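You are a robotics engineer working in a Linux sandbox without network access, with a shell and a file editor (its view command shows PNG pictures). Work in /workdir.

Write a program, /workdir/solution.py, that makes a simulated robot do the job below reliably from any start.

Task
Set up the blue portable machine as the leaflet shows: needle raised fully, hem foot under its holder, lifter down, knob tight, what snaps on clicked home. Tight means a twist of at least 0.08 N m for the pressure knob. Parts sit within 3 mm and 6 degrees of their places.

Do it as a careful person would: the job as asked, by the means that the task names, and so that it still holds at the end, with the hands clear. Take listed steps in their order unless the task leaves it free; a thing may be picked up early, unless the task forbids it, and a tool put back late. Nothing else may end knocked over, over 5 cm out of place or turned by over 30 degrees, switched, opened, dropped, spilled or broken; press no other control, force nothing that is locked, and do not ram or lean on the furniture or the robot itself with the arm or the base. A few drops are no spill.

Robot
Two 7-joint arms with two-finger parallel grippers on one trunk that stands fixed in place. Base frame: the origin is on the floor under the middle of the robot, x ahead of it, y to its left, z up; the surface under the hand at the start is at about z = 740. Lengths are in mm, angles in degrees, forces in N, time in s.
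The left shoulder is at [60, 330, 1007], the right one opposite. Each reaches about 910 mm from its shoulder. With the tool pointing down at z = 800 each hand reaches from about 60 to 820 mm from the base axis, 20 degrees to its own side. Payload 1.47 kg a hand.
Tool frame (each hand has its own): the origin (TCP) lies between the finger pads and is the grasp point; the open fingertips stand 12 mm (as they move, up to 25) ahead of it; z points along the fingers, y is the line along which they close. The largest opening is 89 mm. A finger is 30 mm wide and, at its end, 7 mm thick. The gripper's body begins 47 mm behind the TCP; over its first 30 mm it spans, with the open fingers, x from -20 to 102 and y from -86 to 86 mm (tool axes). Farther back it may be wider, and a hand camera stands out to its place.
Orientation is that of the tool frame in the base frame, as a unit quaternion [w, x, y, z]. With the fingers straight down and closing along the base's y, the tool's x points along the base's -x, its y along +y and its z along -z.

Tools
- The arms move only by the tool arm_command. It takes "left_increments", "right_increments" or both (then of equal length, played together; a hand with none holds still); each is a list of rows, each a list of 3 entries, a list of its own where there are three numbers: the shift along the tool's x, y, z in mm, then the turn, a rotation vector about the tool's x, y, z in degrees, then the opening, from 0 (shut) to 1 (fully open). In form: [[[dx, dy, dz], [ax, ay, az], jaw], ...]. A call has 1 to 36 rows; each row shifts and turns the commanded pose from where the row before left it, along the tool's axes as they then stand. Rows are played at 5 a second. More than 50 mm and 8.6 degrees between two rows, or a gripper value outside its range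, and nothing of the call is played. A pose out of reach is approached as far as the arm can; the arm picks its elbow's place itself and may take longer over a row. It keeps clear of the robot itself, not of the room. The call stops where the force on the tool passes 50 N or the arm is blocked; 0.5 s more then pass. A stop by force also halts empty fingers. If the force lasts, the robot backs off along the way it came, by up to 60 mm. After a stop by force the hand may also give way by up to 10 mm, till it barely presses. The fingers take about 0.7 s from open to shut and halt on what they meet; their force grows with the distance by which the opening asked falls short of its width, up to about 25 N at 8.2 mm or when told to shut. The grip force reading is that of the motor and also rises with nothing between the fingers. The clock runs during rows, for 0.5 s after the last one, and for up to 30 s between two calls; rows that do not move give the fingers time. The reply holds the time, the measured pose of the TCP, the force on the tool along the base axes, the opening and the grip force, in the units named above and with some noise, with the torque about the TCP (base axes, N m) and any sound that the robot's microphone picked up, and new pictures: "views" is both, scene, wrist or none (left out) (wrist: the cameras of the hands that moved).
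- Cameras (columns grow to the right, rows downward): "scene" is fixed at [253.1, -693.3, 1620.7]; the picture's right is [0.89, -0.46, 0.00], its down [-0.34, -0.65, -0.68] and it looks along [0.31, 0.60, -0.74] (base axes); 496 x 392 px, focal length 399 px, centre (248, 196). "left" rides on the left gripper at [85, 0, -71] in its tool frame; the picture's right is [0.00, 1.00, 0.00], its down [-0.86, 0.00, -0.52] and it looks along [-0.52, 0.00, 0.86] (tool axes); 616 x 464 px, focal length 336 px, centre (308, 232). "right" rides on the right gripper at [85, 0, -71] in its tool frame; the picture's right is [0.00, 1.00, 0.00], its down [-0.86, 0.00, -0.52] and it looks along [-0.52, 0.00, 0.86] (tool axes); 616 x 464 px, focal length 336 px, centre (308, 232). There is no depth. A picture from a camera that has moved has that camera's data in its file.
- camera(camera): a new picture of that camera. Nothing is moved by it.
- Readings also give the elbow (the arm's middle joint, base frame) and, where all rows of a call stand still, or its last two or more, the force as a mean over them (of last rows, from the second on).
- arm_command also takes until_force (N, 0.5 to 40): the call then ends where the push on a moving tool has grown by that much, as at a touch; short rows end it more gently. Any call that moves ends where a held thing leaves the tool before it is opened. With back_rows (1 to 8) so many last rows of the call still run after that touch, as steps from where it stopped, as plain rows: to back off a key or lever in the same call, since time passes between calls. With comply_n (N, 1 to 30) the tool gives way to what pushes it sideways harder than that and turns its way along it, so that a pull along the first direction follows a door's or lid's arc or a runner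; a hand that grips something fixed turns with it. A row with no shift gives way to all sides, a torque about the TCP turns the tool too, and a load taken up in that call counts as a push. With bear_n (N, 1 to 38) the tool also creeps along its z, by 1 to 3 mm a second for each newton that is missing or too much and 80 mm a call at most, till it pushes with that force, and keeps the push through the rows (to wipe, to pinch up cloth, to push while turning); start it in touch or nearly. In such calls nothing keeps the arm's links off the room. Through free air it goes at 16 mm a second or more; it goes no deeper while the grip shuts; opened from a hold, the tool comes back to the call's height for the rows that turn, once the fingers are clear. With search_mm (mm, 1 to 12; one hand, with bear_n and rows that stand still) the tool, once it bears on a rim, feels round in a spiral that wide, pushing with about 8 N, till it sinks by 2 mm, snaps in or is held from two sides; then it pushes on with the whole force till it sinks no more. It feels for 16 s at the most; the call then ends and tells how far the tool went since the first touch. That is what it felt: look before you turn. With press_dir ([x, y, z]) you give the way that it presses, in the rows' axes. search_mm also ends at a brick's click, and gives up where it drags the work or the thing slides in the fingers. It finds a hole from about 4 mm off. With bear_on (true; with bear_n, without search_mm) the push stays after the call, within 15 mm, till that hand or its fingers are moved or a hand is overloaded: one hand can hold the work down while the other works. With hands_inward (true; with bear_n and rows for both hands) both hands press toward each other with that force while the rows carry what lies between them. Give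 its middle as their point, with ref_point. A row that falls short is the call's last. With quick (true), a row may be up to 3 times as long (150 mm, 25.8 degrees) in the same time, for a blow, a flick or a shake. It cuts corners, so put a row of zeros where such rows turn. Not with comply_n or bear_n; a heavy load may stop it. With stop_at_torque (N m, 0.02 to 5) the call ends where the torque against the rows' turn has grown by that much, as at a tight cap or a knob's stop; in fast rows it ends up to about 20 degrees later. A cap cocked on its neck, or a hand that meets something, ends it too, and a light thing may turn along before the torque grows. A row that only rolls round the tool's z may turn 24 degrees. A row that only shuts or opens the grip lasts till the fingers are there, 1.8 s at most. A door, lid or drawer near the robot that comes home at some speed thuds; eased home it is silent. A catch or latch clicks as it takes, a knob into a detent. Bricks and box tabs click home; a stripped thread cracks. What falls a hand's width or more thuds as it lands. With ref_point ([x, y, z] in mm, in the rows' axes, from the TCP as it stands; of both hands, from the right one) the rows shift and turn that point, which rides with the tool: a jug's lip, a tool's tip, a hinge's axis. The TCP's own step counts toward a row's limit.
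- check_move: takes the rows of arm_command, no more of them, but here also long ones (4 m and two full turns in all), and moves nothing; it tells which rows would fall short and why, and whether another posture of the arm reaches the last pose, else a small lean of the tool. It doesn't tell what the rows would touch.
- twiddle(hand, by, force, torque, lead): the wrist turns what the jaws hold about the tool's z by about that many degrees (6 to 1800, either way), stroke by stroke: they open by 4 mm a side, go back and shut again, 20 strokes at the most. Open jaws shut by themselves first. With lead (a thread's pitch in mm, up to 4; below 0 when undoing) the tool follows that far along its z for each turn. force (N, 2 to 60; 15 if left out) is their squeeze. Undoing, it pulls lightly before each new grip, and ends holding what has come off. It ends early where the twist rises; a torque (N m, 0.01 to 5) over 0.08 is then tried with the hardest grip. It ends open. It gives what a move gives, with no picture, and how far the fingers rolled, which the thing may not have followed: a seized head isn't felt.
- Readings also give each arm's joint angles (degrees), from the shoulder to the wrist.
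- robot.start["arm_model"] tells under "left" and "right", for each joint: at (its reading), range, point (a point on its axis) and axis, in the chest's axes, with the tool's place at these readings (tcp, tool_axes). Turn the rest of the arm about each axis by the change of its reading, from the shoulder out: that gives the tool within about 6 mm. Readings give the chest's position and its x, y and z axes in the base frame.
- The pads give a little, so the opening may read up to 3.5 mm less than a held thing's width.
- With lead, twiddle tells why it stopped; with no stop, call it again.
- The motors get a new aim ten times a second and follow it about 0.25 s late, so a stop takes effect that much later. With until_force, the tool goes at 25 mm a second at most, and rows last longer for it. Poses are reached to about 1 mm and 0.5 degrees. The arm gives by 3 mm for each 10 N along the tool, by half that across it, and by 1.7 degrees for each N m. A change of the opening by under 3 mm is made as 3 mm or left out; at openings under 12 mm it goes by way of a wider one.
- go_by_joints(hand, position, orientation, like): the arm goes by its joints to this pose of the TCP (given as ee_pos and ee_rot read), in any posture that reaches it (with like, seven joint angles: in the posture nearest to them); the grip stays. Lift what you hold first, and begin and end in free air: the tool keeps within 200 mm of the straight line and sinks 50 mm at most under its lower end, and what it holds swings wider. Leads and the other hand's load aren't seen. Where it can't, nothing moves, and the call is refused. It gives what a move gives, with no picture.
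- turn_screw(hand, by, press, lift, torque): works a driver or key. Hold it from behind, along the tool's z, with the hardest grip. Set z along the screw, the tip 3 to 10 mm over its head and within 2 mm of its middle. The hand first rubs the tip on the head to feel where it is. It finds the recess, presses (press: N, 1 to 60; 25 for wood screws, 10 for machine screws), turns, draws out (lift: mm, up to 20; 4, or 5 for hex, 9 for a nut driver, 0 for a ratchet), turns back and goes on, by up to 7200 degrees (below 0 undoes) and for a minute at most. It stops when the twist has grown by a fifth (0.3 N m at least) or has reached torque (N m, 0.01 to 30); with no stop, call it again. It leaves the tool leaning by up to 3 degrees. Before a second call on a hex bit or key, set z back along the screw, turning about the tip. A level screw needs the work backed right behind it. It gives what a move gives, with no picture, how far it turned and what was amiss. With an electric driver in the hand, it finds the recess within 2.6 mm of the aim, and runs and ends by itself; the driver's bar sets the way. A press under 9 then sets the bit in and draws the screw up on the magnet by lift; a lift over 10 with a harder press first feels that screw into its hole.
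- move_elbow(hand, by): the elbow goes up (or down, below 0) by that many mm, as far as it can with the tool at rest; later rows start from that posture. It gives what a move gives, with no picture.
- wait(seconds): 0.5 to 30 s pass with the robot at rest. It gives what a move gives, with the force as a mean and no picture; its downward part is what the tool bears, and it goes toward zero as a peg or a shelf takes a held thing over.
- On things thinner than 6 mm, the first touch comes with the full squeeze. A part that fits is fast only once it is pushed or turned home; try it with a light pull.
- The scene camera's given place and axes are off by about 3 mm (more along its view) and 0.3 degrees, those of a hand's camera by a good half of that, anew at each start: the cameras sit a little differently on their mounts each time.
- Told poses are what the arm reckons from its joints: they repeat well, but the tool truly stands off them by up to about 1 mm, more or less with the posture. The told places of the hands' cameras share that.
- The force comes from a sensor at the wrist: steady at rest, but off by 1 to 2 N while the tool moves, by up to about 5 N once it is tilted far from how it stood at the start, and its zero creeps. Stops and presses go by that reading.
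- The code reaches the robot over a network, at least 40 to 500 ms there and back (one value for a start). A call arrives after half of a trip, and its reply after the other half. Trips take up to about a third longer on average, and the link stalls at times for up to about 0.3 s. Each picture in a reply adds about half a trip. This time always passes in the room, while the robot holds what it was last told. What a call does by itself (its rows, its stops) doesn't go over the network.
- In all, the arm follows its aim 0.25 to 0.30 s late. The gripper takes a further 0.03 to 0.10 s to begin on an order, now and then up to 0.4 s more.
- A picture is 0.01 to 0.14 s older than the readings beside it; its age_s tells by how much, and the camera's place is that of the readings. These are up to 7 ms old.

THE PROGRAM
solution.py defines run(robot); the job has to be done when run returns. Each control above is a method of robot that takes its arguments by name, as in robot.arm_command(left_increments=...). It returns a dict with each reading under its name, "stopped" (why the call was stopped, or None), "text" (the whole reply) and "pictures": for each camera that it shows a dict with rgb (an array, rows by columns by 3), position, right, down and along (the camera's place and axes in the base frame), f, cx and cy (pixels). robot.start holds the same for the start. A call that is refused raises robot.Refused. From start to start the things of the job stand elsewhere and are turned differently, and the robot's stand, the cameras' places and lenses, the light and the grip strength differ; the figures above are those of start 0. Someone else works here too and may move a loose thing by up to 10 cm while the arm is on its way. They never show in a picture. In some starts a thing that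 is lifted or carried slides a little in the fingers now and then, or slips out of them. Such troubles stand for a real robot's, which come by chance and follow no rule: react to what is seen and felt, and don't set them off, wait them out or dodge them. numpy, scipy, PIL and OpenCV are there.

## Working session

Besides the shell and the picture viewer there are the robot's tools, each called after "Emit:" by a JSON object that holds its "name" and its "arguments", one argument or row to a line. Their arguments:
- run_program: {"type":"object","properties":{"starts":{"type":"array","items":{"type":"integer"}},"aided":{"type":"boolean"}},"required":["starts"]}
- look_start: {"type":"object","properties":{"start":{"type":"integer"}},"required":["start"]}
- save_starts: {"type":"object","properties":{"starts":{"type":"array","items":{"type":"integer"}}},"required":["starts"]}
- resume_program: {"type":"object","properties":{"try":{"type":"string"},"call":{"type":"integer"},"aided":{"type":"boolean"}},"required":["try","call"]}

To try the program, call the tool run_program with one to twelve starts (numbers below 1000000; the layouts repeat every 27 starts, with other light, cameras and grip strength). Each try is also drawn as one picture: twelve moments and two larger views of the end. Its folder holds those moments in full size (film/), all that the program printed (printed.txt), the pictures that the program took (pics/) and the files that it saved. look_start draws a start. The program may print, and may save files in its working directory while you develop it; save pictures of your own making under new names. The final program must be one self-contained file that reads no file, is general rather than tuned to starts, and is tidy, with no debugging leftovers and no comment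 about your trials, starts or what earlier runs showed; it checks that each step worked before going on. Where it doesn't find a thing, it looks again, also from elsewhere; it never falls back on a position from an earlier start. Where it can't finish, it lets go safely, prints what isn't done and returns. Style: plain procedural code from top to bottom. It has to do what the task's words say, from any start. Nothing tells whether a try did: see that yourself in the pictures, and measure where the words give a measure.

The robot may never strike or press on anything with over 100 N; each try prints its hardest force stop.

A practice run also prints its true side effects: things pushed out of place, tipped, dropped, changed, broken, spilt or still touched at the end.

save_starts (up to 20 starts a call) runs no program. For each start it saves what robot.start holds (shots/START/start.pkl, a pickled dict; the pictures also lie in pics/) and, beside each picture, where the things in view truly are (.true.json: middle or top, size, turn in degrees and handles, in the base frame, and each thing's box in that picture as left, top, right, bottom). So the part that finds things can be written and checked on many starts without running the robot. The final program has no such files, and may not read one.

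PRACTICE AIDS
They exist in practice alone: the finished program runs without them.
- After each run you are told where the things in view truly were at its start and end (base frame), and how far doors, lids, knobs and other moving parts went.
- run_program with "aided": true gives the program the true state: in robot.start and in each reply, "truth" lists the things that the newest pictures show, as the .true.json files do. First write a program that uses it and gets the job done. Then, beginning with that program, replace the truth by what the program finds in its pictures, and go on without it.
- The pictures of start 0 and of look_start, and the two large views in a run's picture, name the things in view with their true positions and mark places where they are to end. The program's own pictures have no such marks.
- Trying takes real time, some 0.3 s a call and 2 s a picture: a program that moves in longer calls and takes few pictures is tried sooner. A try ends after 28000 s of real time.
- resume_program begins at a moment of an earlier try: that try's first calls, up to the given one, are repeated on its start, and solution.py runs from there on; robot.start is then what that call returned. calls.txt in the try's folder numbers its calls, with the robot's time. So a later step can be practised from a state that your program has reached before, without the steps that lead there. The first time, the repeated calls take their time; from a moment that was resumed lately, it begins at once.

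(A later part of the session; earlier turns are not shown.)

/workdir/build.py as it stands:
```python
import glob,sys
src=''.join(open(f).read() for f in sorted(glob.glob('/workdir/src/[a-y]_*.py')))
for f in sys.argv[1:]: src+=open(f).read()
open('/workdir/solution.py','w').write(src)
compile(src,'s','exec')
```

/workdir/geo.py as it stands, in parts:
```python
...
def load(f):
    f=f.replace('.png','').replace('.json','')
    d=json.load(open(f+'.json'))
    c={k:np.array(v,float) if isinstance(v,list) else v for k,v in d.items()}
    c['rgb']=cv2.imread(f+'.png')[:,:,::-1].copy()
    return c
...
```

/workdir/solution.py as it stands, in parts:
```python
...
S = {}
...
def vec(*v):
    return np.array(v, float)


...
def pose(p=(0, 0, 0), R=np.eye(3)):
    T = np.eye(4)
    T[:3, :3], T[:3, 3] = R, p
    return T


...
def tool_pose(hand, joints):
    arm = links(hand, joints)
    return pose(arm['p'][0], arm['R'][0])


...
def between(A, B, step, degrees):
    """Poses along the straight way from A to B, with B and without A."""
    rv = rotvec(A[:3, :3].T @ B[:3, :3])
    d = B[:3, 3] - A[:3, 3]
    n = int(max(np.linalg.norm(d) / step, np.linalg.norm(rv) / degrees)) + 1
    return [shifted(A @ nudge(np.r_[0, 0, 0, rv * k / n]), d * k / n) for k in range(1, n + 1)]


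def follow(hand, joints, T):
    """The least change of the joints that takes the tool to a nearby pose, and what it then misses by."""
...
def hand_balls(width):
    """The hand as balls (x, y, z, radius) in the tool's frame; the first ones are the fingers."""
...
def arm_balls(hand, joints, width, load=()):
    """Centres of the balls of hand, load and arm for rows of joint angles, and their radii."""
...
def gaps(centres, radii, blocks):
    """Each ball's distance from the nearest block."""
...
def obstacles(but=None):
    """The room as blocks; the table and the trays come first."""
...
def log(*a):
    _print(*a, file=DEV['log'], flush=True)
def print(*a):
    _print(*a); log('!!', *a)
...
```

Emit:
{"name": "run_program", "arguments": {
  "starts": [30,3,20,47,74,24]
}}

```text
start 30: the program ran to its end; ended at 210 s after 111 calls; force stops 0; side effects: none; picture: runs/044_start30/film.png
truly, at the start (base frame, mm): bobbin case middle [602.0, 412.0, 750.0], turned -100.0 degrees; wound bobbin middle [580.0, 345.0, 750.0], turned -100.0 degrees; bed extension middle [522.0, 60.0, 765.0], turned -179.0 degrees; rolled hem foot middle [528.0, 426.0, 758.0], turned -100.0 degrees; spool felt middle [464.0, -245.0, 754.0], turned -73.0 degrees; cotton reel middle [583.0, -209.0, 765.0], turned -73.0 degrees; spool felt middle [482.0, -308.0, 754.0], turned -73.0 degrees; cotton reel middle [602.0, -272.0, 765.0], turned -73.0 degrees; hook cover middle [845.0, 75.0, 746.0], turned -141.0 degrees; unwound bobbin middle [521.0, 355.0, 750.0], turned -100.0 degrees; pressure knob middle [628.0, 319.0, 752.0], turned -100.0 degrees; spool post middle [641.0, -192.0, 784.0], turned -73.0 degrees; spool cap middle [523.0, -228.0, 751.0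], turned -73.0 degrees; spool post middle [655.0, -240.0, 784.0], turned -73.0 degrees; spool cap middle [542.0, -290.0, 751.0], turned -73.0 degrees; balance wheel middle [698.0, -140.0, 926.0], turned to -0.0 degrees (shut 0.0, open 200.0)
truly, at the end (base frame, mm): bobbin case middle [602.0, 412.0, 750.0], turned -100.0 degrees; bed extension middle [522.0, 60.0, 765.0], turned -179.0 degrees; rolled hem foot middle [528.0, 426.0, 758.0], turned -100.0 degrees; spool felt middle [464.0, -245.0, 754.0], turned -73.0 degrees; cotton reel middle [583.0, -209.0, 765.0], turned -73.0 degrees; spool felt middle [482.0, -308.0, 754.0], turned -73.0 degrees; cotton reel middle [602.0, -272.0, 765.0], turned -73.0 degrees; hook cover middle [643.0, 135.0, 804.0], turned -90.0 degrees; pressure knob middle [628.0, 319.0, 752.0], turned -100.0 degrees; spool post middle [641.0, -192.0, 784.0], turned -73.0 degrees; spool cap middle [523.0, -228.0, 751.0], turned -73.0 degrees; spool post middle [655.0, -240.0, 784.0], turned -73.0 degrees; spool cap middle [542.0, -290.0, 751.0], turned -73.0 degrees; balance wheel middle [698.0, -140.0, 926.0], turned to -0.0 degrees (shut 0.0, open 200.0); foot lifter middle [661.0, 73.0, 890.0], turned to 0.2 degrees (shut 0.0, open 50.0); spool parts tray middle [563.0, -263.0, 748.0], turned -73.0 degrees
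truly, parts that move: balance wheel turns from 0 (shut) to 200 (open) degrees: -0 at the start, -0 to -0 on the way, -0 at the end; foot lifter turns from 0 (shut) to 50 (open) degrees: 0.1 at the start, 0.1 to 0.2 on the way, 0.2 at the end; needle rod slides from -1 (shut) to 21 (open) mm: -0 at the start, -0 to -0 on the way, -0 at the end

start 3: the program ran to its end; ended at 257 s after 129 calls; force stops 0; side effects: none; picture: runs/044_start3/film.png
truly, at the start (base frame, mm): bobbin case middle [602.0, 412.0, 750.0], turned -100.0 degrees; wound bobbin middle [580.0, 345.0, 750.0], turned -100.0 degrees; bed extension middle [522.0, 60.0, 765.0], turned -179.0 degrees; rolled hem foot middle [528.0, 426.0, 758.0], turned -100.0 degrees; spool felt middle [464.0, -245.0, 754.0], turned -73.0 degrees; cotton reel middle [583.0, -209.0, 765.0], turned -73.0 degrees; spool felt middle [482.0, -308.0, 754.0], turned -73.0 degrees; cotton reel middle [602.0, -272.0, 765.0], turned -73.0 degrees; hook cover middle [845.0, 75.0, 746.0], turned -141.0 degrees; unwound bobbin middle [521.0, 355.0, 750.0], turned -100.0 degrees; pressure knob middle [628.0, 319.0, 752.0], turned -100.0 degrees; spool post middle [641.0, -192.0, 784.0], turned -73.0 degrees; spool cap middle [523.0, -228.0, 751.0], turned -73.0 degrees; spool post middle [655.0, -240.0, 784.0], turned -73.0 degrees; spool cap middle [542.0, -290.0, 751.0], turned -73.0 degrees; balance wheel middle [698.0, -140.0, 926.0], turned to -0.0 degrees (shut 0.0, open 200.0)
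truly, at the end (base frame, mm): bobbin case middle [602.0, 412.0, 750.0], turned -100.0 degrees; wound bobbin middle [580.0, 345.0, 750.0], turned -100.0 degrees; bed extension middle [522.0, 60.0, 765.0], turned -179.0 degrees; rolled hem foot middle [528.0, 426.0, 758.0], turned -100.0 degrees; spool felt middle [464.0, -245.0, 754.0], turned -73.0 degrees; cotton reel middle [583.0, -209.0, 765.0], turned -73.0 degrees; spool felt middle [482.0, -308.0, 754.0], turned -73.0 degrees; cotton reel middle [602.0, -272.0, 765.0], turned -73.0 degrees; hook cover middle [641.0, 135.0, 804.0], turned -90.0 degrees; unwound bobbin middle [521.0, 355.0, 750.0], turned -100.0 degrees; pressure knob middle [628.0, 319.0, 752.0], turned -100.0 degrees; spool post middle [641.0, -192.0, 784.0], turned -73.0 degrees; spool cap middle [523.0, -228.0, 751.0], turned -73.0 degrees; spool post middle [655.0, -240.0, 784.0], turned -73.0 degrees; spool cap middle [542.0, -290.0, 751.0], turned -73.0 degrees; balance wheel middle [698.0, -139.0, 926.0], turned to -0.0 degrees (shut 0.0, open 200.0)
truly, parts that move: balance wheel turns from 0 (shut) to 200 (open) degrees: -0 at the start, -0 to -0 on the way, -0 at the end; foot lifter turns from 0 (shut) to 50 (open) degrees: 0.1 at the start, 0.1 to 0.3 on the way, 0.3 at the end; foot holder slides from 0 (shut) to 9 (open) mm: 0 at the start, 0 to 0.1 on the way, 0.1 at the end; needle rod slides from -1 (shut) to 21 (open) mm: -0 at the start, -0 to -0 on the way, -0 at the end
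Trying again: the fingers met something on their way to the hook cover

start 20: the program ran to its end; ended at 248 s after 119 calls; force stops 0; side effects: portable cover is still touched; picture: runs/044_start20/film.png
truly, at the start (base frame, mm): bobbin case middle [571.0, 412.0, 750.0], turned -95.0 degrees; wound bobbin middle [555.0, 344.0, 750.0], turned -95.0 degrees; bed extension middle [428.0, 99.0, 765.0], turned -146.0 degrees; rolled hem foot middle [496.0, 421.0, 758.0], turned -95.0 degrees; spool felt middle [595.0, -296.0, 754.0], turned -65.0 degrees; cotton reel middle [709.0, -243.0, 765.0], turned -65.0 degrees; spool felt middle [623.0, -355.0, 754.0], turned -65.0 degrees; cotton reel middle [736.0, -302.0, 765.0], turned -65.0 degrees; hook cover middle [778.0, 63.0, 746.0], turned -37.0 degrees; unwound bobbin middle [495.0, 349.0, 750.0], turned -95.0 degrees; pressure knob middle [605.0, 322.0, 752.0], turned -95.0 degrees; spool post middle [763.0, -218.0, 784.0], turned -65.0 degrees; spool cap middle [652.0, -270.0, 751.0], turned -65.0 degrees; spool post middle [784.0, -263.0, 784.0], turned -65.0 degrees; spool cap middle [679.0, -329.0, 751.0], turned -65.0 degrees; balance wheel middle [648.0, -140.0, 926.0], turned to -0.0 degrees (shut 0.0, open 200.0)
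truly, at the end (base frame, mm): bobbin case middle [571.0, 412.0, 750.0], turned -95.0 degrees; wound bobbin middle [555.0, 344.0, 750.0], turned -95.0 degrees; bed extension middle [428.0, 99.0, 765.0], turned -146.0 degrees; spool felt middle [595.0, -296.0, 754.0], turned -65.0 degrees; cotton reel middle [709.0, -243.0, 765.0], turned -65.0 degrees; spool felt middle [623.0, -355.0, 754.0], turned -65.0 degrees; cotton reel middle [736.0, -302.0, 765.0], turned -65.0 degrees; hook cover middle [113.0, 188.0, 743.0], turned 17.0 degrees; pressure knob middle [605.0, 322.0, 752.0], turned -95.0 degrees; spool post middle [763.0, -218.0, 784.0], turned -65.0 degrees; spool cap middle [652.0, -270.0, 751.0], turned -65.0 degrees; spool post middle [784.0, -263.0, 784.0], turned -65.0 degrees; spool cap middle [679.0, -329.0, 751.0], turned -65.0 degrees; balance wheel middle [648.0, -140.0, 926.0], turned to -0.0 degrees (shut 0.0, open 200.0); foot lifter middle [611.0, 73.0, 890.0], turned to 0.1 degrees (shut 0.0, open 50.0); needle rod middle [637.0, 134.0, 846.0], slid to -0.0 (shut -1.0, open 21.0)
truly, parts that move: balance wheel turns from 0 (shut) to 200 (open) degrees: -0 at the start, -0 to -0 on the way, -0 at the end; foot lifter turns from 0 (shut) to 50 (open) degrees: 0.1 at the start, 0.1 to 0.1 on the way, 0.1 at the end; needle rod slides from -1 (shut) to 21 (open) mm: -0 at the start, -0 to -0 on the way, -0 at the end
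 tool; the commanded pose is now the measured one
Trying again: the hook cover is not where it was seen
Trying again: the hook cover is not where it was seen
Trying again: the hook cover is not where it was seen
Trying again: the jaws did not shut on the hook cover
Trying again: the hook cover lies otherwise than it seemed
Trying again: the hook cover is not where it was seen
Trying again: the hook cover lies otherwise than it seemed
Not done: hook cover the hook cover is not where it was seen

start 47: the program ran to its end; ended at 219 s after 118 calls; force stops 0; side effects: none; picture: runs/044_start47/film.png
truly, at the start (base frame, mm): bobbin case middle [571.0, 413.0, 750.0], turned -95.0 degrees; wound bobbin middle [554.0, 344.0, 750.0], turned -95.0 degrees; bed extension middle [428.0, 99.0, 765.0], turned -146.0 degrees; rolled hem foot middle [496.0, 421.0, 758.0], turned -95.0 degrees; spool felt middle [596.0, -296.0, 754.0], turned -65.0 degrees; cotton reel middle [709.0, -243.0, 765.0], turned -65.0 degrees; spool felt middle [623.0, -355.0, 754.0], turned -65.0 degrees; cotton reel middle [736.0, -302.0, 765.0], turned -65.0 degrees; hook cover middle [778.0, 64.0, 746.0], turned -37.0 degrees; unwound bobbin middle [495.0, 350.0, 750.0], turned -95.0 degrees; pressure knob middle [605.0, 322.0, 752.0], turned -95.0 degrees; spool post middle [763.0, -217.0, 784.0], turned -65.0 degrees; spool cap middle [652.0, -269.0, 751.0], turned -65.0 degrees; spool post middle [784.0, -263.0, 784.0], turned -65.0 degrees; spool cap middle [679.0, -328.0, 751.0], turned -65.0 degrees; foot lifter middle [611.0, 73.0, 890.0], turned to 0.1 degrees (shut 0.0, open 50.0)
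truly, at the end (base frame, mm): bobbin case middle [571.0, 413.0, 750.0], turned -95.0 degrees; bed extension middle [428.0, 99.0, 765.0], turned -146.0 degrees; spool felt middle [596.0, -296.0, 754.0], turned -65.0 degrees; cotton reel middle [709.0, -243.0, 765.0], turned -65.0 degrees; spool felt middle [623.0, -355.0, 754.0], turned -65.0 degrees; cotton reel middle [736.0, -302.0, 765.0], turned -65.0 degrees; hook cover middle [593.0, 135.0, 804.0], turned -90.0 degrees; pressure knob middle [605.0, 322.0, 752.0], turned -95.0 degrees; spool post middle [763.0, -217.0, 784.0], turned -65.0 degrees; spool cap middle [652.0, -269.0, 751.0], turned -65.0 degrees; spool post middle [784.0, -263.0, 784.0], turned -65.0 degrees; spool cap middle [679.0, -328.0, 751.0], turned -65.0 degrees; balance wheel middle [648.0, -139.0, 926.0], turned to -0.0 degrees (shut 0.0, open 200.0); foot lifter middle [611.0, 73.0, 890.0], turned to 0.2 degrees (shut 0.0, open 50.0); needle rod middle [637.0, 134.0, 846.0], slid to -0.0 (shut -1.0, open 21.0); foot holder middle [650.0, 136.0, 841.0], slid to 0.0 (shut 0.0, open 9.0)
truly, parts that move: foot lifter turns from 0 (shut) to 50 (open) degrees: 0.1 at the start, 0.1 to 0.2 on the way, 0.2 at the end; balance wheel turns from 0 (shut) to 200 (open) degrees: -0 at the start, -0 to -0 on the way, -0 at the end; needle rod slides from -1 (shut) to 21 (open) mm: -0 at the start, -0 to -0 on the way, -0 at the end; foot holder slides from 0 (shut) to 9 (open) mm: 0 at the start, 0 to 0 on the way, 0 at the end
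Trying again: no arm reaches a place to look from

start 74: the program ran to its end; ended at 247 s after 121 calls; force stops 0; side effects: none; picture: runs/044_start74/film.png
truly, at the start (base frame, mm): bobbin case middle [571.0, 412.0, 750.0], turned -95.0 degrees; wound bobbin middle [555.0, 344.0, 750.0], turned -95.0 degrees; bed extension middle [428.0, 99.0, 765.0], turned -146.0 degrees; rolled hem foot middle [496.0, 421.0, 758.0], turned -95.0 degrees; spool felt middle [595.0, -296.0, 754.0], turned -65.0 degrees; cotton reel middle [709.0, -243.0, 765.0], turned -65.0 degrees; spool felt middle [623.0, -355.0, 754.0], turned -65.0 degrees; cotton reel middle [736.0, -302.0, 765.0], turned -65.0 degrees; hook cover middle [778.0, 63.0, 746.0], turned -37.0 degrees; unwound bobbin middle [495.0, 349.0, 750.0], turned -95.0 degrees; pressure knob middle [605.0, 322.0, 752.0], turned -95.0 degrees; spool post middle [763.0, -218.0, 784.0], turned -65.0 degrees; spool cap middle [652.0, -270.0, 751.0], turned -65.0 degrees; spool post middle [784.0, -263.0, 784.0], turned -65.0 degrees; spool cap middle [679.0, -329.0, 751.0], turned -65.0 degrees; balance wheel middle [648.0, -140.0, 926.0], turned to -0.0 degrees (shut 0.0, open 200.0)
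truly, at the end (base frame, mm): wound bobbin middle [555.0, 344.0, 750.0], turned -95.0 degrees; bed extension middle [428.0, 99.0, 765.0], turned -146.0 degrees; spool felt middle [595.0, -296.0, 754.0], turned -65.0 degrees; cotton reel middle [709.0, -243.0, 765.0], turned -65.0 degrees; spool felt middle [623.0, -355.0, 754.0], turned -65.0 degrees; cotton reel middle [736.0, -302.0, 765.0], turned -65.0 degrees; hook cover middle [593.0, 135.0, 804.0], turned -90.0 degrees; pressure knob middle [605.0, 322.0, 752.0], turned -95.0 degrees; spool post middle [763.0, -218.0, 784.0], turned -65.0 degrees; spool cap middle [652.0, -270.0, 751.0], turned -65.0 degrees; spool post middle [784.0, -263.0, 784.0], turned -65.0 degrees; spool cap middle [679.0, -329.0, 751.0], turned -65.0 degrees; balance wheel middle [648.0, -140.0, 926.0], turned to -0.0 degrees (shut 0.0, open 200.0); foot lifter middle [611.0, 73.0, 890.0], turned to 0.2 degrees (shut 0.0, open 50.0); needle rod middle [637.0, 134.0, 846.0], slid to -0.0 (shut -1.0, open 21.0); foot holder middle [650.0, 135.0, 841.0], slid to 0.0 (shut 0.0, open 9.0)
truly, parts that move: balance wheel turns from 0 (shut) to 200 (open) degrees: -0 at the start, -0 to -0 on the way, -0 at the end; foot lifter turns from 0 (shut) to 50 (open) degrees: 0.1 at the start, 0.1 to 0.2 on the way, 0.2 at the end; needle rod slides from -1 (shut) to 21 (open) mm: -0 at the start, -0 to -0 on the way, -0 at the end; foot holder slides from 0 (shut) to 9 (open) mm: 0 at the start, 0 to 0 on the way, 0 at the end
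Trying again: no arm reaches a place to look from

start 24: the program ran to its end; ended at 198 s after 128 calls; force stops 0; side effects: none; picture: runs/044_start24/film.png
truly, at the start (base frame, mm): bobbin case middle [556.0, 311.0, 750.0], turned -70.0 degrees; wound bobbin middle [571.0, 242.0, 750.0], turned -70.0 degrees; bed extension middle [456.0, -165.0, 765.0], turned 64.0 degrees; rolled hem foot middle [484.0, 286.0, 758.0], turned -70.0 degrees; spool felt middle [631.0, -349.0, 754.0], turned -110.0 degrees; cotton reel middle [749.0, -392.0, 765.0], turned -110.0 degrees; spool felt middle [609.0, -410.0, 754.0], turned -110.0 degrees; cotton reel middle [727.0, -453.0, 765.0], turned -110.0 degrees; hook cover middle [851.0, 73.0, 746.0], turned 135.0 degrees; unwound bobbin middle [514.0, 222.0, 750.0], turned -70.0 degrees; pressure knob middle [625.0, 244.0, 752.0], turned -70.0 degrees; spool post middle [805.0, -412.0, 784.0], turned -110.0 degrees; spool cap middle [689.0, -370.0, 751.0], turned -110.0 degrees; spool post middle [788.0, -459.0, 784.0], turned -110.0 degrees; spool cap middle [667.0, -431.0, 751.0], turned -110.0 degrees; hook parts tray middle [577.0, 282.0, 748.0], turned -70.0 degrees
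truly, at the end (base frame, mm): bobbin case middle [556.0, 311.0, 750.0], turned -70.0 degrees; wound bobbin middle [571.0, 242.0, 750.0], turned -70.0 degrees; bed extension middle [456.0, -165.0, 765.0], turned 64.0 degrees; rolled hem foot middle [484.0, 286.0, 758.0], turned -70.0 degrees; spool felt middle [631.0, -349.0, 754.0], turned -110.0 degrees; cotton reel middle [749.0, -392.0, 765.0], turned -110.0 degrees; spool felt middle [609.0, -410.0, 754.0], turned -110.0 degrees; cotton reel middle [727.0, -453.0, 765.0], turned -110.0 degrees; hook cover middle [643.0, 35.0, 804.0], turned -90.0 degrees; unwound bobbin middle [514.0, 222.0, 750.0], turned -70.0 degrees; pressure knob middle [625.0, 244.0, 752.0], turned -70.0 degrees; spool post middle [805.0, -412.0, 784.0], turned -110.0 degrees; spool cap middle [689.0, -370.0, 751.0], turned -110.0 degrees; spool post middle [788.0, -459.0, 784.0], turned -110.0 degrees; spool cap middle [667.0, -431.0, 751.0], turned -110.0 degrees; balance wheel middle [698.0, -239.0, 926.0], turned to -0.0 degrees (shut 0.0, open 200.0)
truly, parts that move: foot lifter turns from 0 (shut) to 50 (open) degrees: 0.1 at the start, 0.1 to 0.2 on the way, 0.2 at the end; balance wheel turns from 0 (shut) to 200 (open) degrees: -0 at the start, -0 to -0 on the way, -0 at the end; foot holder slides from 0 (shut) to 9 (open) mm: 0 at the start, 0 to 0 on the way, 0 at the end; needle rod slides from -1 (shut) to 21 (open) mm: -0 at the start, -0 to -0 on the way, -0 at the end
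Trying again: the fingers met something on their way to the hook cover
```

```bash
cd /workdir && f(){ sed -n '/===== fit hook/,$p' runs/044_start$1/log.txt | cut -c1-190 | sed 's/ \+/ /g; s/ tz [-0-9.]*//; s/\.0,/,/g'; }; f 20 | head -62; for n in 30 3 47 74 24; do echo "-- $n"; f $n | grep -m3 -A0 "begin_at the hook\|noroute\|travel refused"; f $n | grep -B4 -m1 "fingers met" ; f $n | grep -m2 "^held\|^marks"; done
```

```text
===== fit hook cover call 15 t 30 cpu 14
travel refused
 #16 t63 l [ 791.3 65.1 1119.7] F [2.5 1. 0.8] w 88.9 travel 
 #17 t65 l [790.7 65. 835.2] F [2.7 1.4 0.4] w 88.9 
 #18 t66 l [790.9 65. 834.9] F [2.8 1.2 0.4] w 88.9 
begin_at the hook cover 42.5s ('left', 'cost 888', 'head -77 lean 62', [-11, 70, 38, 60, 36, 45, -102.0])
 #19 t67 l [790.9 65. 834.9] F [2.7 1.3 0.4] w 88.9 
 #20 P4 picture left w 88.9
notice 1.8s cover(778,64,741|52 0.84)
locate cover [778.6 63.7 740. -0. -0. 52.5] 0.91 
 #21 t71 l [793.1 64.6 788.9] F [2.7 1.1 0.5] w 35.0 
 #22 t72 l [793.1 64.5 789.1] F [2.7 1.1 0.5] w 35.0 
 #23 P5 picture left w 35.0
locate cover [778.6 63.7 740. -0. 0. 52.7] 0.87 
 #24 t74 l [793.8 64. 789. ] F [2.8 1.1 0.7] w 35.0 
 #25 t75 l [793.1 65.4 769.9] F [2.9 0.6 1.1] w 35.0 until_force=6 
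 #26 t76 l [793.2 65.4 769.9] F [2.3 1. 3. ] w 35.0 
 #27 t78 l [793.2 65. 770.1] F [2.8 2.1 3.3] w 35.0 
 #28 t79 l [793.4 64.5 770.1] F [1.8 1.6 5.1] w 6.1 
 #29 t81 l [793.7 64.8 786.7] F [2.5 1. 0.3] w 6.1 
 #30 t82 l [793.1 63.9 815.5] F [2.7 1.3 0.4] w 6.1 
 #31 t86 l [848.5 217.3 998.8] F [3.4 1.6 0. ] w 6.1 travel 
 #32 t88 l [ 821.3 372.2 1216.4] F [ 2.9 1.6 -0.7] w 6.1 
 #33 t90 l [ 747.9 169.6 1144.8] F [2.6 1.2 0.1] w 6.1 
 #34 t92 l [ 620.5 42.6 1087.1] F [ 0.8 0.3 -0.1] w 6.1 
 #35 t94 l [ 483.8 -9.6 1052.7] F [-0.1 0. 0.2] w 6.1 
 #36 t95 l [ 365.1 -6.2 1047.1] F [-0.8 -0.2 0.1] w 6.1 
 OTHER POSTURE [46, 10, 13, 92, -19, 97, 63.0] [65, 5, 8, 99, -27, 111, 102.0] [55, 5, 18, 99, -28, 112, 103.0]
 #37 t97 l [ 275.9 27.5 1067.7] F [-0.7 -0.4 0.2] w 6.1 
 OTHER POSTURE [55, 5, 18, 99, -28, 112, 103.0] [83, -0, 5, 107, -35, 125, 141.0] [62, -0, 25, 107, -36, 125, 141.0]
 #38 t99 l [ 213.4 69.8 1108.1] F [-1.1 -0.6 0.1] w 6.1 
 #39 t100 l [244.2 18.4 958. ] F [-0.9 0. -0.1] w 6.1 
begin_at a place to look from 1.5s ('left', 'cost 89', 'head 59 lean 61', [79, 17, 4, 109, -34, 107, 150.0])
 #40 t101 l [244.2 18.3 958.3] F [-0.9 -0.2 0.2] w 6.1 
 #41 P6 picture left w 6.1
held moved [-6.5 0. 0.2 -0.6 -0. 0.2] 0.91
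 #42 t107 l [271.1 74.7 921. ] F [-2.3 -1.5 0.5] w 6.1 travel 
 OTHER POSTURE [62, 17, 7, 112, -25, 104, 107.0] [46, 18, 9, 115, -15, 101, 64.0] [51, 16, 6, 115, -16, 100, 72.0]
 #43 t108 l [282.3 112.8 896.4] F [-2. -1.1 0.7] w 0.0 heard: thud | stopped (left hand): the held thing left the tool
begin_at a bare place on the table 1.2s stopped (left hand): the held thing left the tool; the commanded pose is now the measured one
!! Trying again: stopped (left hand): the held thing left the tool; the commanded pose is now the measured one
 #44 t111 l [ 439.7 314.2 1129.5] F [ 1.8 1. -0.2] w 0.0 travel 
 #45 t113 l [ 498.8 89.3 1228.3] F [3.6 2.2 0.1] w 0.0 
 #46 t116 l [ 373.8 90.1 1050.7] F [2.7 1.9 0. ] w 0.0 
 #47 t117 l [246. 112.8 935.4] F [1.8 1.1 0.1] w 0.0 
begin_at a place to look from 0.3s ('left', 'cost 80', 'head 0 lean 31', [84, -13, -1, 145, 139, -52, -70.0])
 #48 t119 l [246.3 112.6 935.6] F [1.9 0.9 0. ] w 88.9 
 #49 t120 l [246.3 112.6 935.5] F [1.8 1. 0. ] w 88.9 
 #50 P7 picture left w 88.9
notice 5.6s extension(427,99,740|-56 0.82)
 #51 t127 l [367.8 116.3 975.5] F [ 1.7 1.1 -0.2] w 88.9 travel 
begin_at a place to look from 0.1s ('left', 'cost 72', 'head 0 lean 31', [54, -8, 2, 128, 144, -47, -102.0])
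 #52 t128 l [366.9 116.5 975.2] F [ 1.7 1.1 -0.1] w 88.9 
 #53 P8 picture left w 88.9
notice 5.3s bobbin(554,344,743|0 1.00 red) bobbin(494,350,743|0 1.00 ) extension(428,99,741|-56 0.97) knob(604,322,743|0 0.61)
 #54 t137 l [ 535.9 119.2 1203. ] F [3.7 2.3 0.1] w 88.9 travel 
 #55 t139 l [ 439.5 313.8 1130. ] F [1.7 0.9 0.2] w 88.9 
 #56 t142 l [ 531.4 436.7 1192.9] F [1.4 1.1 0.1] w 88.9 
 #57 t144 l [348.1 416.1 975. ] F [ 1.9 1.4 -0.1] w 88.9 
begin_at a place to look from 0.3s ('left', 'cost 81', 'head -14 lean 31', [-48, -23, 3, 143, -142, -50, 97.0])
 #58 t145 l [348.6 416. 975.2] F [ 1.9 1.3 -0.1] w 88.9 
 #59 P9 picture left w 88.9
-- 30
begin_at the hook cover 23.7s ('left', 'cost 725', 'head -72 lean 61', [-22, 80, 53, 54, 13, 46, -94.0])
--
begin_at the hook cover 0.1s ('left', 'cost 30', 'head 39 lean 51', [72, 28, -0, 113, -50, 73, 142.0])
held moved [ 1.5 -0. -0.5 0.1 0. -0. ] 0.83
held moved [ 1.6 -0. -0.6 0.6 -0. 0.2] 0.91
-- 3
begin_at the hook cover 10.8s ('left', 'cost 959', 'head -72 lean 50', [-23, 88, 76, 49, -34, 52, -67.0])
--
begin_at the hook cover 11.1s ('left', 'cost 871', 'head -71 lean 56', [-21, 79, 54, 53, 4, 46, -86.0])
--
begin_at the hook cover 0.1s ('left', 'cost 51', 'head 40 lean 51', [79, 22, -10, 122, -49, 67, 142.0])
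 #41 t101 l [823.4 68.5 779.5] F [0.6 0. 0.2] w 27.6 until_force=6 stopped in row 5 (left hand): the force on the tool changed by as much as was asked; the commanded pose now lie
 #42 t102 l [824.2 68.2 791.6] F [ 0.5 -0.5 0.5] w 27.6 
 #43 t104 l [822.7 68.5 795.7] F [ 3.5 -1.1 0.6] w 27.6 until_force=10 
 #44 t108 l [822.1 145.4 830.2] F [ 0.4 -0.5 0.4] w 27.6 until_force=10 
!! Trying again: the fingers met something on their way to the hook cover
held moved [-0.9 0. -0.7 -0.5 -0. -0.3] 0.96
held moved [-1. -0.1 -0.6 0.1 0. 0. ] 0.96
-- 47
begin_at the hook cover 33.3s ('left', 'cost 777', 'head -79 lean 61', [-29, 70, 51, 76, 24, 41, -107.0])
--
begin_at the hook cover 0.8s ('left', 'cost 64', 'head 80 lean 51', [53, 39, 2, 117, 143, -71, -17.0])
held moved [-6.4 -0.4 0.8 -0.6 -0. 0.6] 0.77
held moved [-6.7 0.1 0.3 -0.4 -0. 0.2] 0.84
-- 74
travel refused
--
begin_at the hook cover 32.1s ('left', 'cost 749', 'head -80 lean 63', [-10, 58, 16, 75, 64, 55, -126.0])
--
begin_at the hook cover 0.7s ('left', 'cost 50', 'head 59 lean 51', [64, 34, 6, 128, 135, -67, -13.0])
held moved [-6.4 -0.2 0.3 -0.7 0. 1.1] 0.89
held moved [-6.6 0.2 -0.2 -0.7 -0. 0.5] 0.98
-- 24
begin_at the hook cover 2.4s ('left', 'cost 540', 'head -45 lean 52', [6, 48, 11, 83, 81, 19, -110.0])
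--
begin_at the hook cover 2.9s ('left', 'cost 587', 'head -36 lean 60', [18, 47, -5, 88, 123, 25, -134.0])
--
begin_at the hook cover 0.5s ('right', 'cost 78', 'head -39 lean 51', [74, 46, -6, 84, -45, 77, 130.0])
 #41 t84 l [829.9 97.2 776. ] F [0.1 0.2 0.1] w 37.1 until_force=6 stopped in row 5 (left hand): the force on the tool changed by as much as was asked; the commanded pose now lies 
 #42 t85 l [826.7 95. 791.5] F [-0.3 -0.2 0.2] w 37.1 
 #43 t86 l [827.4 97.1 795. ] F [-0.2 -0.2 0. ] w 37.1 until_force=10 
 #44 t89 l [789.7 132.1 828.9] F [-0.2 -0.4 -0.1] w 37.1 until_force=10 
!! Trying again: the fingers met something on their way to the hook cover
held moved [ 0.1 -0.3 -0.5 1.5 -0.1 0.2] 0.89
held moved [ 0.1 -0.4 -0.4 1. -0.1 0.2] 0.92
```

```bash
cd /workdir && cat > tmp/t30.py <<'E'
import sys,pickle,glob; sys.path.insert(0,'.')
from solution import *
np.set_printoptions(precision=1,suppress=True,linewidth=200)
def rep(run,q,ps,w):
    S.update(pickle.load(open(sorted(glob.glob('runs/%s/state_*.pkl'%run))[0],'rb')))
    S['things']=[t for t in S['things'] if t['kind']!='cover']
    q=vec(*q)[None]; h='left'; T0=tool_pose(h,q[0]); print(run,S['machine'][:3,3])
    for p in ps:
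        T1=pose(p,T0[:3,:3])
        for P in between(tool_pose(h,q[0]),T1,10,3): q,m=follow(h,q,P)
        c,r=arm_balls(h,q,w); bl=obstacles()[1+len(S['trays']):]; hb=hand_balls(w)
        g=np.array([gaps(c[0],r,[b]) for b in bl]); out=[]
        for k in np.argsort(g.min(0))[:3]: out.append('%.0f %s %s'%(g[:,k].min(),hb[k] if k<len(hb) else 'arm%d'%(k-len(hb)),bl[g[:,k].argmin()][1]))
        print('  ',q[0].round(),' | '.join(out))
rep('044_start3',(-23,88,76,49,-34,52,-67),[(822.7,68.5,795.7),(823.4,68.5,779.5)],27.6)
rep('042_start30',(-19,78,56,51,-8,48,-75),[(825,68.7,791),(823.2,67.8,780.5)],27.6)
rep('044_start3',(-21,79,54,53,4,46,-86),[(824,68,791),(824,68,770)],27.6)
rep('044_start30',(-22,80,53,54,13,46,-94),[(824,68,791),(824,68,770)],27.6)
rep('044_start24',(6,48,11,83,81,19,-110),[(826.7,95,791.5),(829.9,97.2,776)],37)
E
python3 build.py; python3 tmp/t30.py; python3 - <<'E'
import glob,re,numpy as np
for f in sorted(glob.glob('/workdir/runs/0*_start*/log.txt')):
    ls=open(f).read().split('\n'); rows=[]; sec=''
    for l in ls:
        if l.startswith('====='): sec=l[10:28]
        m=re.match(r'  #(\d+) t(\d+) (\w) \[([^\]]*)\].* w (\S+)(.*)',l)
        if not m: continue
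        rows.append((int(m.group(2)),np.array(m.group(4).split(),float),float(m.group(5)),m.group(3)))
        if 'held thing left' in l:
            k=len(rows)-2
            while k>0 and abs(rows[k-1][2]-rows[-2][2])<1.5: k-=1
            d=sum(np.linalg.norm(a[1]-b[1]) for a,b in zip(rows[k:],rows[k+1:]) if a[3]==b[3])
            print(f[14:26],sec,'held %ds'%(rows[-1][0]-rows[k][0]),'path %d'%d,'at',rows[-1][1].round())
E
```

```text
044_start3 [642.9 135.8 740. ]
   [-11.  92.  75.  39. -34.  49. -66.] 4 [   0.   18. -115.   39.] [36.8 39.5 58.5] | 7 [   0.    0. -160.   44.] [36.8 39.5 58.5] | 10 [   0.    0. -205.   48.] [36.8 39.5 58.5]
   [ -9.  94.  75.  36. -34.  49. -68.] 5 [   0.   18. -115.   39.] [36.8 39.5 58.5] | 7 [   0.    0. -160.   44.] [36.8 39.5 58.5] | 10 [   0.    0. -205.   48.] [36.8 39.5 58.5]
042_start30 [642.5 136.3 740. ]
   [ -6.  86.  55.  36.  -8.  48. -74.] 4 arm0 [ 36.8 147.5  37. ] | 7 [   0.   18. -115.   39.] [36.8 39.5 58.5] | 10 [   0.    0. -160.   44.] [36.8 39.5 58.5]
   [ -6.  87.  55.  37.  -9.  47. -74.] 3 arm0 [ 36.8 147.5  37. ] | 6 [   0.   18. -115.   39.] [36.8 39.5 58.5] | 8 [   0.    0. -160.   44.] [36.8 39.5 58.5]
044_start3 [642.9 135.8 740. ]
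   [ -9.  85.  53.  42.   3.  43. -83.] 4 [   0.   18. -115.   39.] [36.8 39.5 58.5] | 8 [   0.    0. -160.   44.] [36.8 39.5 58.5] | 12 arm0 [36.8 39.5 58.5]
   [ -7.  88.  53.  38.   3.  44. -85.] 8 [   0.    0. -160.   44.] [36.8 39.5 58.5] | 11 [   0.   18. -115.   39.] [36.8 39.5 58.5] | 11 [  0.  28. -75.  29.] [ 65.  152.5  31. ]
044_start30 [642.4 136.2 740. ]
   [ -9.  86.  52.  42.  12.  44. -91.] 6 [   0.   18. -115.   39.] [36.8 39.5 58.5] | 11 [   0.    0. -160.   44.] [36.8 39.5 58.5] | 16 [  0.   43.8 -47.2  17. ] [ 65.  152.5  31. ]
   [ -7.  90.  52.  37.  12.  45. -92.] 5 [   0.   18. -115.   39.] [ 65.  152.5  31. ] | 10 [  0.  28. -75.  29.] [ 65.  152.5  31. ] | 13 [   0.    0. -160.   44.] [36.8 39.5 58.5]
044_start24 [642.2  36.9 740. ]
   [  10.   62.    8.   67.   76.   19. -103.] 13 [  0.  -44.5 -31.8  17. ] [ 75. 221. 155.] | 14 [  0.   48.5 -47.8  17. ] [ 65.  152.5  31. ] | 21 [  0.   44.5 -31.8  17. ] [ 65.  152.5  31. ]
   [  10.   64.    9.   64.   76.   19. -104.] 2 [  0.  -44.5 -31.8  17. ] [ 75. 221. 155.] | 11 [  0.  -48.5 -47.8  17. ] [ 75. 221. 155.] | 13 [  0.   48.5 -47.8  17. ] [ 65.  152.5  31. ]
022_start13/  held 76s path 4865 at [ 510.   93. 1060.]
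026_start7/l  held 1s path 9 at [370.  91. 775.]
027_start7/l  held 8s path 36 at [366. 101. 766.]
030_start4/l hook cover call 93 held 5s path 83 at [298. 188. 855.]
032_start13/ hem foot call 744  held 123s path 1257 at [553. 118. 906.]
032_start14/ hook cover call 88 held 1s path 0 at [ 467.  146. 1029.]
032_start8/l hem foot call 738  held 4s path 73 at [508. 306. 839.]
033_start9/l hook cover call 10 held 14s path 675 at [572. 115. 858.]
034_start27/ left felt call 625 held 15s path 641 at [ 564. -110. 1141.]
034_start31/ hem foot call 817  held 31s path 595 at [564.  37. 849.]
034_start33/ hem foot call 804  held 11s path 26 at [472. 312. 780.]
034_start5/l hook cover call 10 held 7s path 211 at [499. 330. 979.]
035_start31/  held 13s path 21 at [502. 290. 780.]
035_start31/  held 10s path 22 at [494. 288. 779.]
035_start31/  held 1s path 7 at [494. 287. 786.]
036_start31/ hem foot call 42 t held 17s path 714 at [444. -30. 864.]
043_start47/ hook cover call 16 held 4s path 91 at [779.  52. 771.]
044_start20/ hook cover call 15 held 29s path 1709 at [282. 113. 896.]
```

```bash
cd /workdir && grep -n "picture" runs/044_start3/log.txt | sed -n 5,14p; ls runs/044_start3/film; cat runs/044_start3/calls.txt | sed -n 38,46p | cut -c1-150; grep "#41 " runs/044_start3/log.txt runs/044_start24/log.txt; cat tmp/t22.py
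```

```text
28:  #17 P4 picture left w 88.9
34:  #21 P5 picture right w 88.9
40:  #25 P6 picture left w 88.9
45:  #28 P7 picture left w 88.9
55:  #36 P8 picture left w 46.8
60:  #39 P9 picture left w 27.6
73:  #49 P10 picture left w 45.5
78:  #52 P11 picture left w 27.6
100:  #72 P12 picture left w 6.0
106:  #76 P13 picture left w 6.0
00_0s.png
01_11s.png
02_36s.png
03_54s.png
04_88s.png
05_102s.png
06_133s.png
07_148s.png
08_177s.png
09_199s.png
10_240s.png
11_257s.png
38 97.6 s arm_command
39 97.9 s camera
40 99.5 s arm_command
41 101.3 s arm_command
42 102.5 s arm_command
43 103.8 s arm_command
44 108.2 s arm_command
45 122.4 s go_by_joints
46 125.0 s go_by_joints
runs/044_start3/log.txt:  #41 t101 l [823.4  68.5 779.5] F [0.6 0.  0.2] tz -0.03 w 27.6 until_force=6 stopped in row 5 (left hand): the force on the tool changed by as much as was asked; the commanded pose now lies on the row's line, as far along as the tool got
runs/044_start24/log.txt:  #41 t84 l [829.9  97.2 776. ] F [0.1 0.2 0.1] tz 0.02 w 37.1 until_force=6 stopped in row 5 (left hand): the force on the tool changed by as much as was asked; the commanded pose now lies on the row's line, as far along as the tool got
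exec(open('tmp/footpics.py').read())
import sys
ims=[]
for a in sys.argv[2:]:
    r,k=a.split(':'); p=pic(r,int(k)); ims.append(show(p,[],r=None,s=float(sys.argv[1]),text=a))
sheet(ims,3)
```

```bash
cd /workdir && python3 - <<'E'
import cv2,glob,numpy as np
a=cv2.imread('runs/044_start3/film/05_102s.png'); print(a.shape)
h,w=a.shape[:2]
a=cv2.resize(a[int(.1*h):int(.6*h),int(.3*w):int(.75*w)],(700,600),interpolation=cv2.INTER_CUBIC)
fs=sorted([f for f in glob.glob('runs/044_start3/pics/*.png') if '/000_' not in f]); b=cv2.resize(cv2.imread(fs[8]),(796,600))
cv2.imwrite('tmp/o.png',np.hstack([a,b]))
E
```

```text
(400, 640, 3)
```

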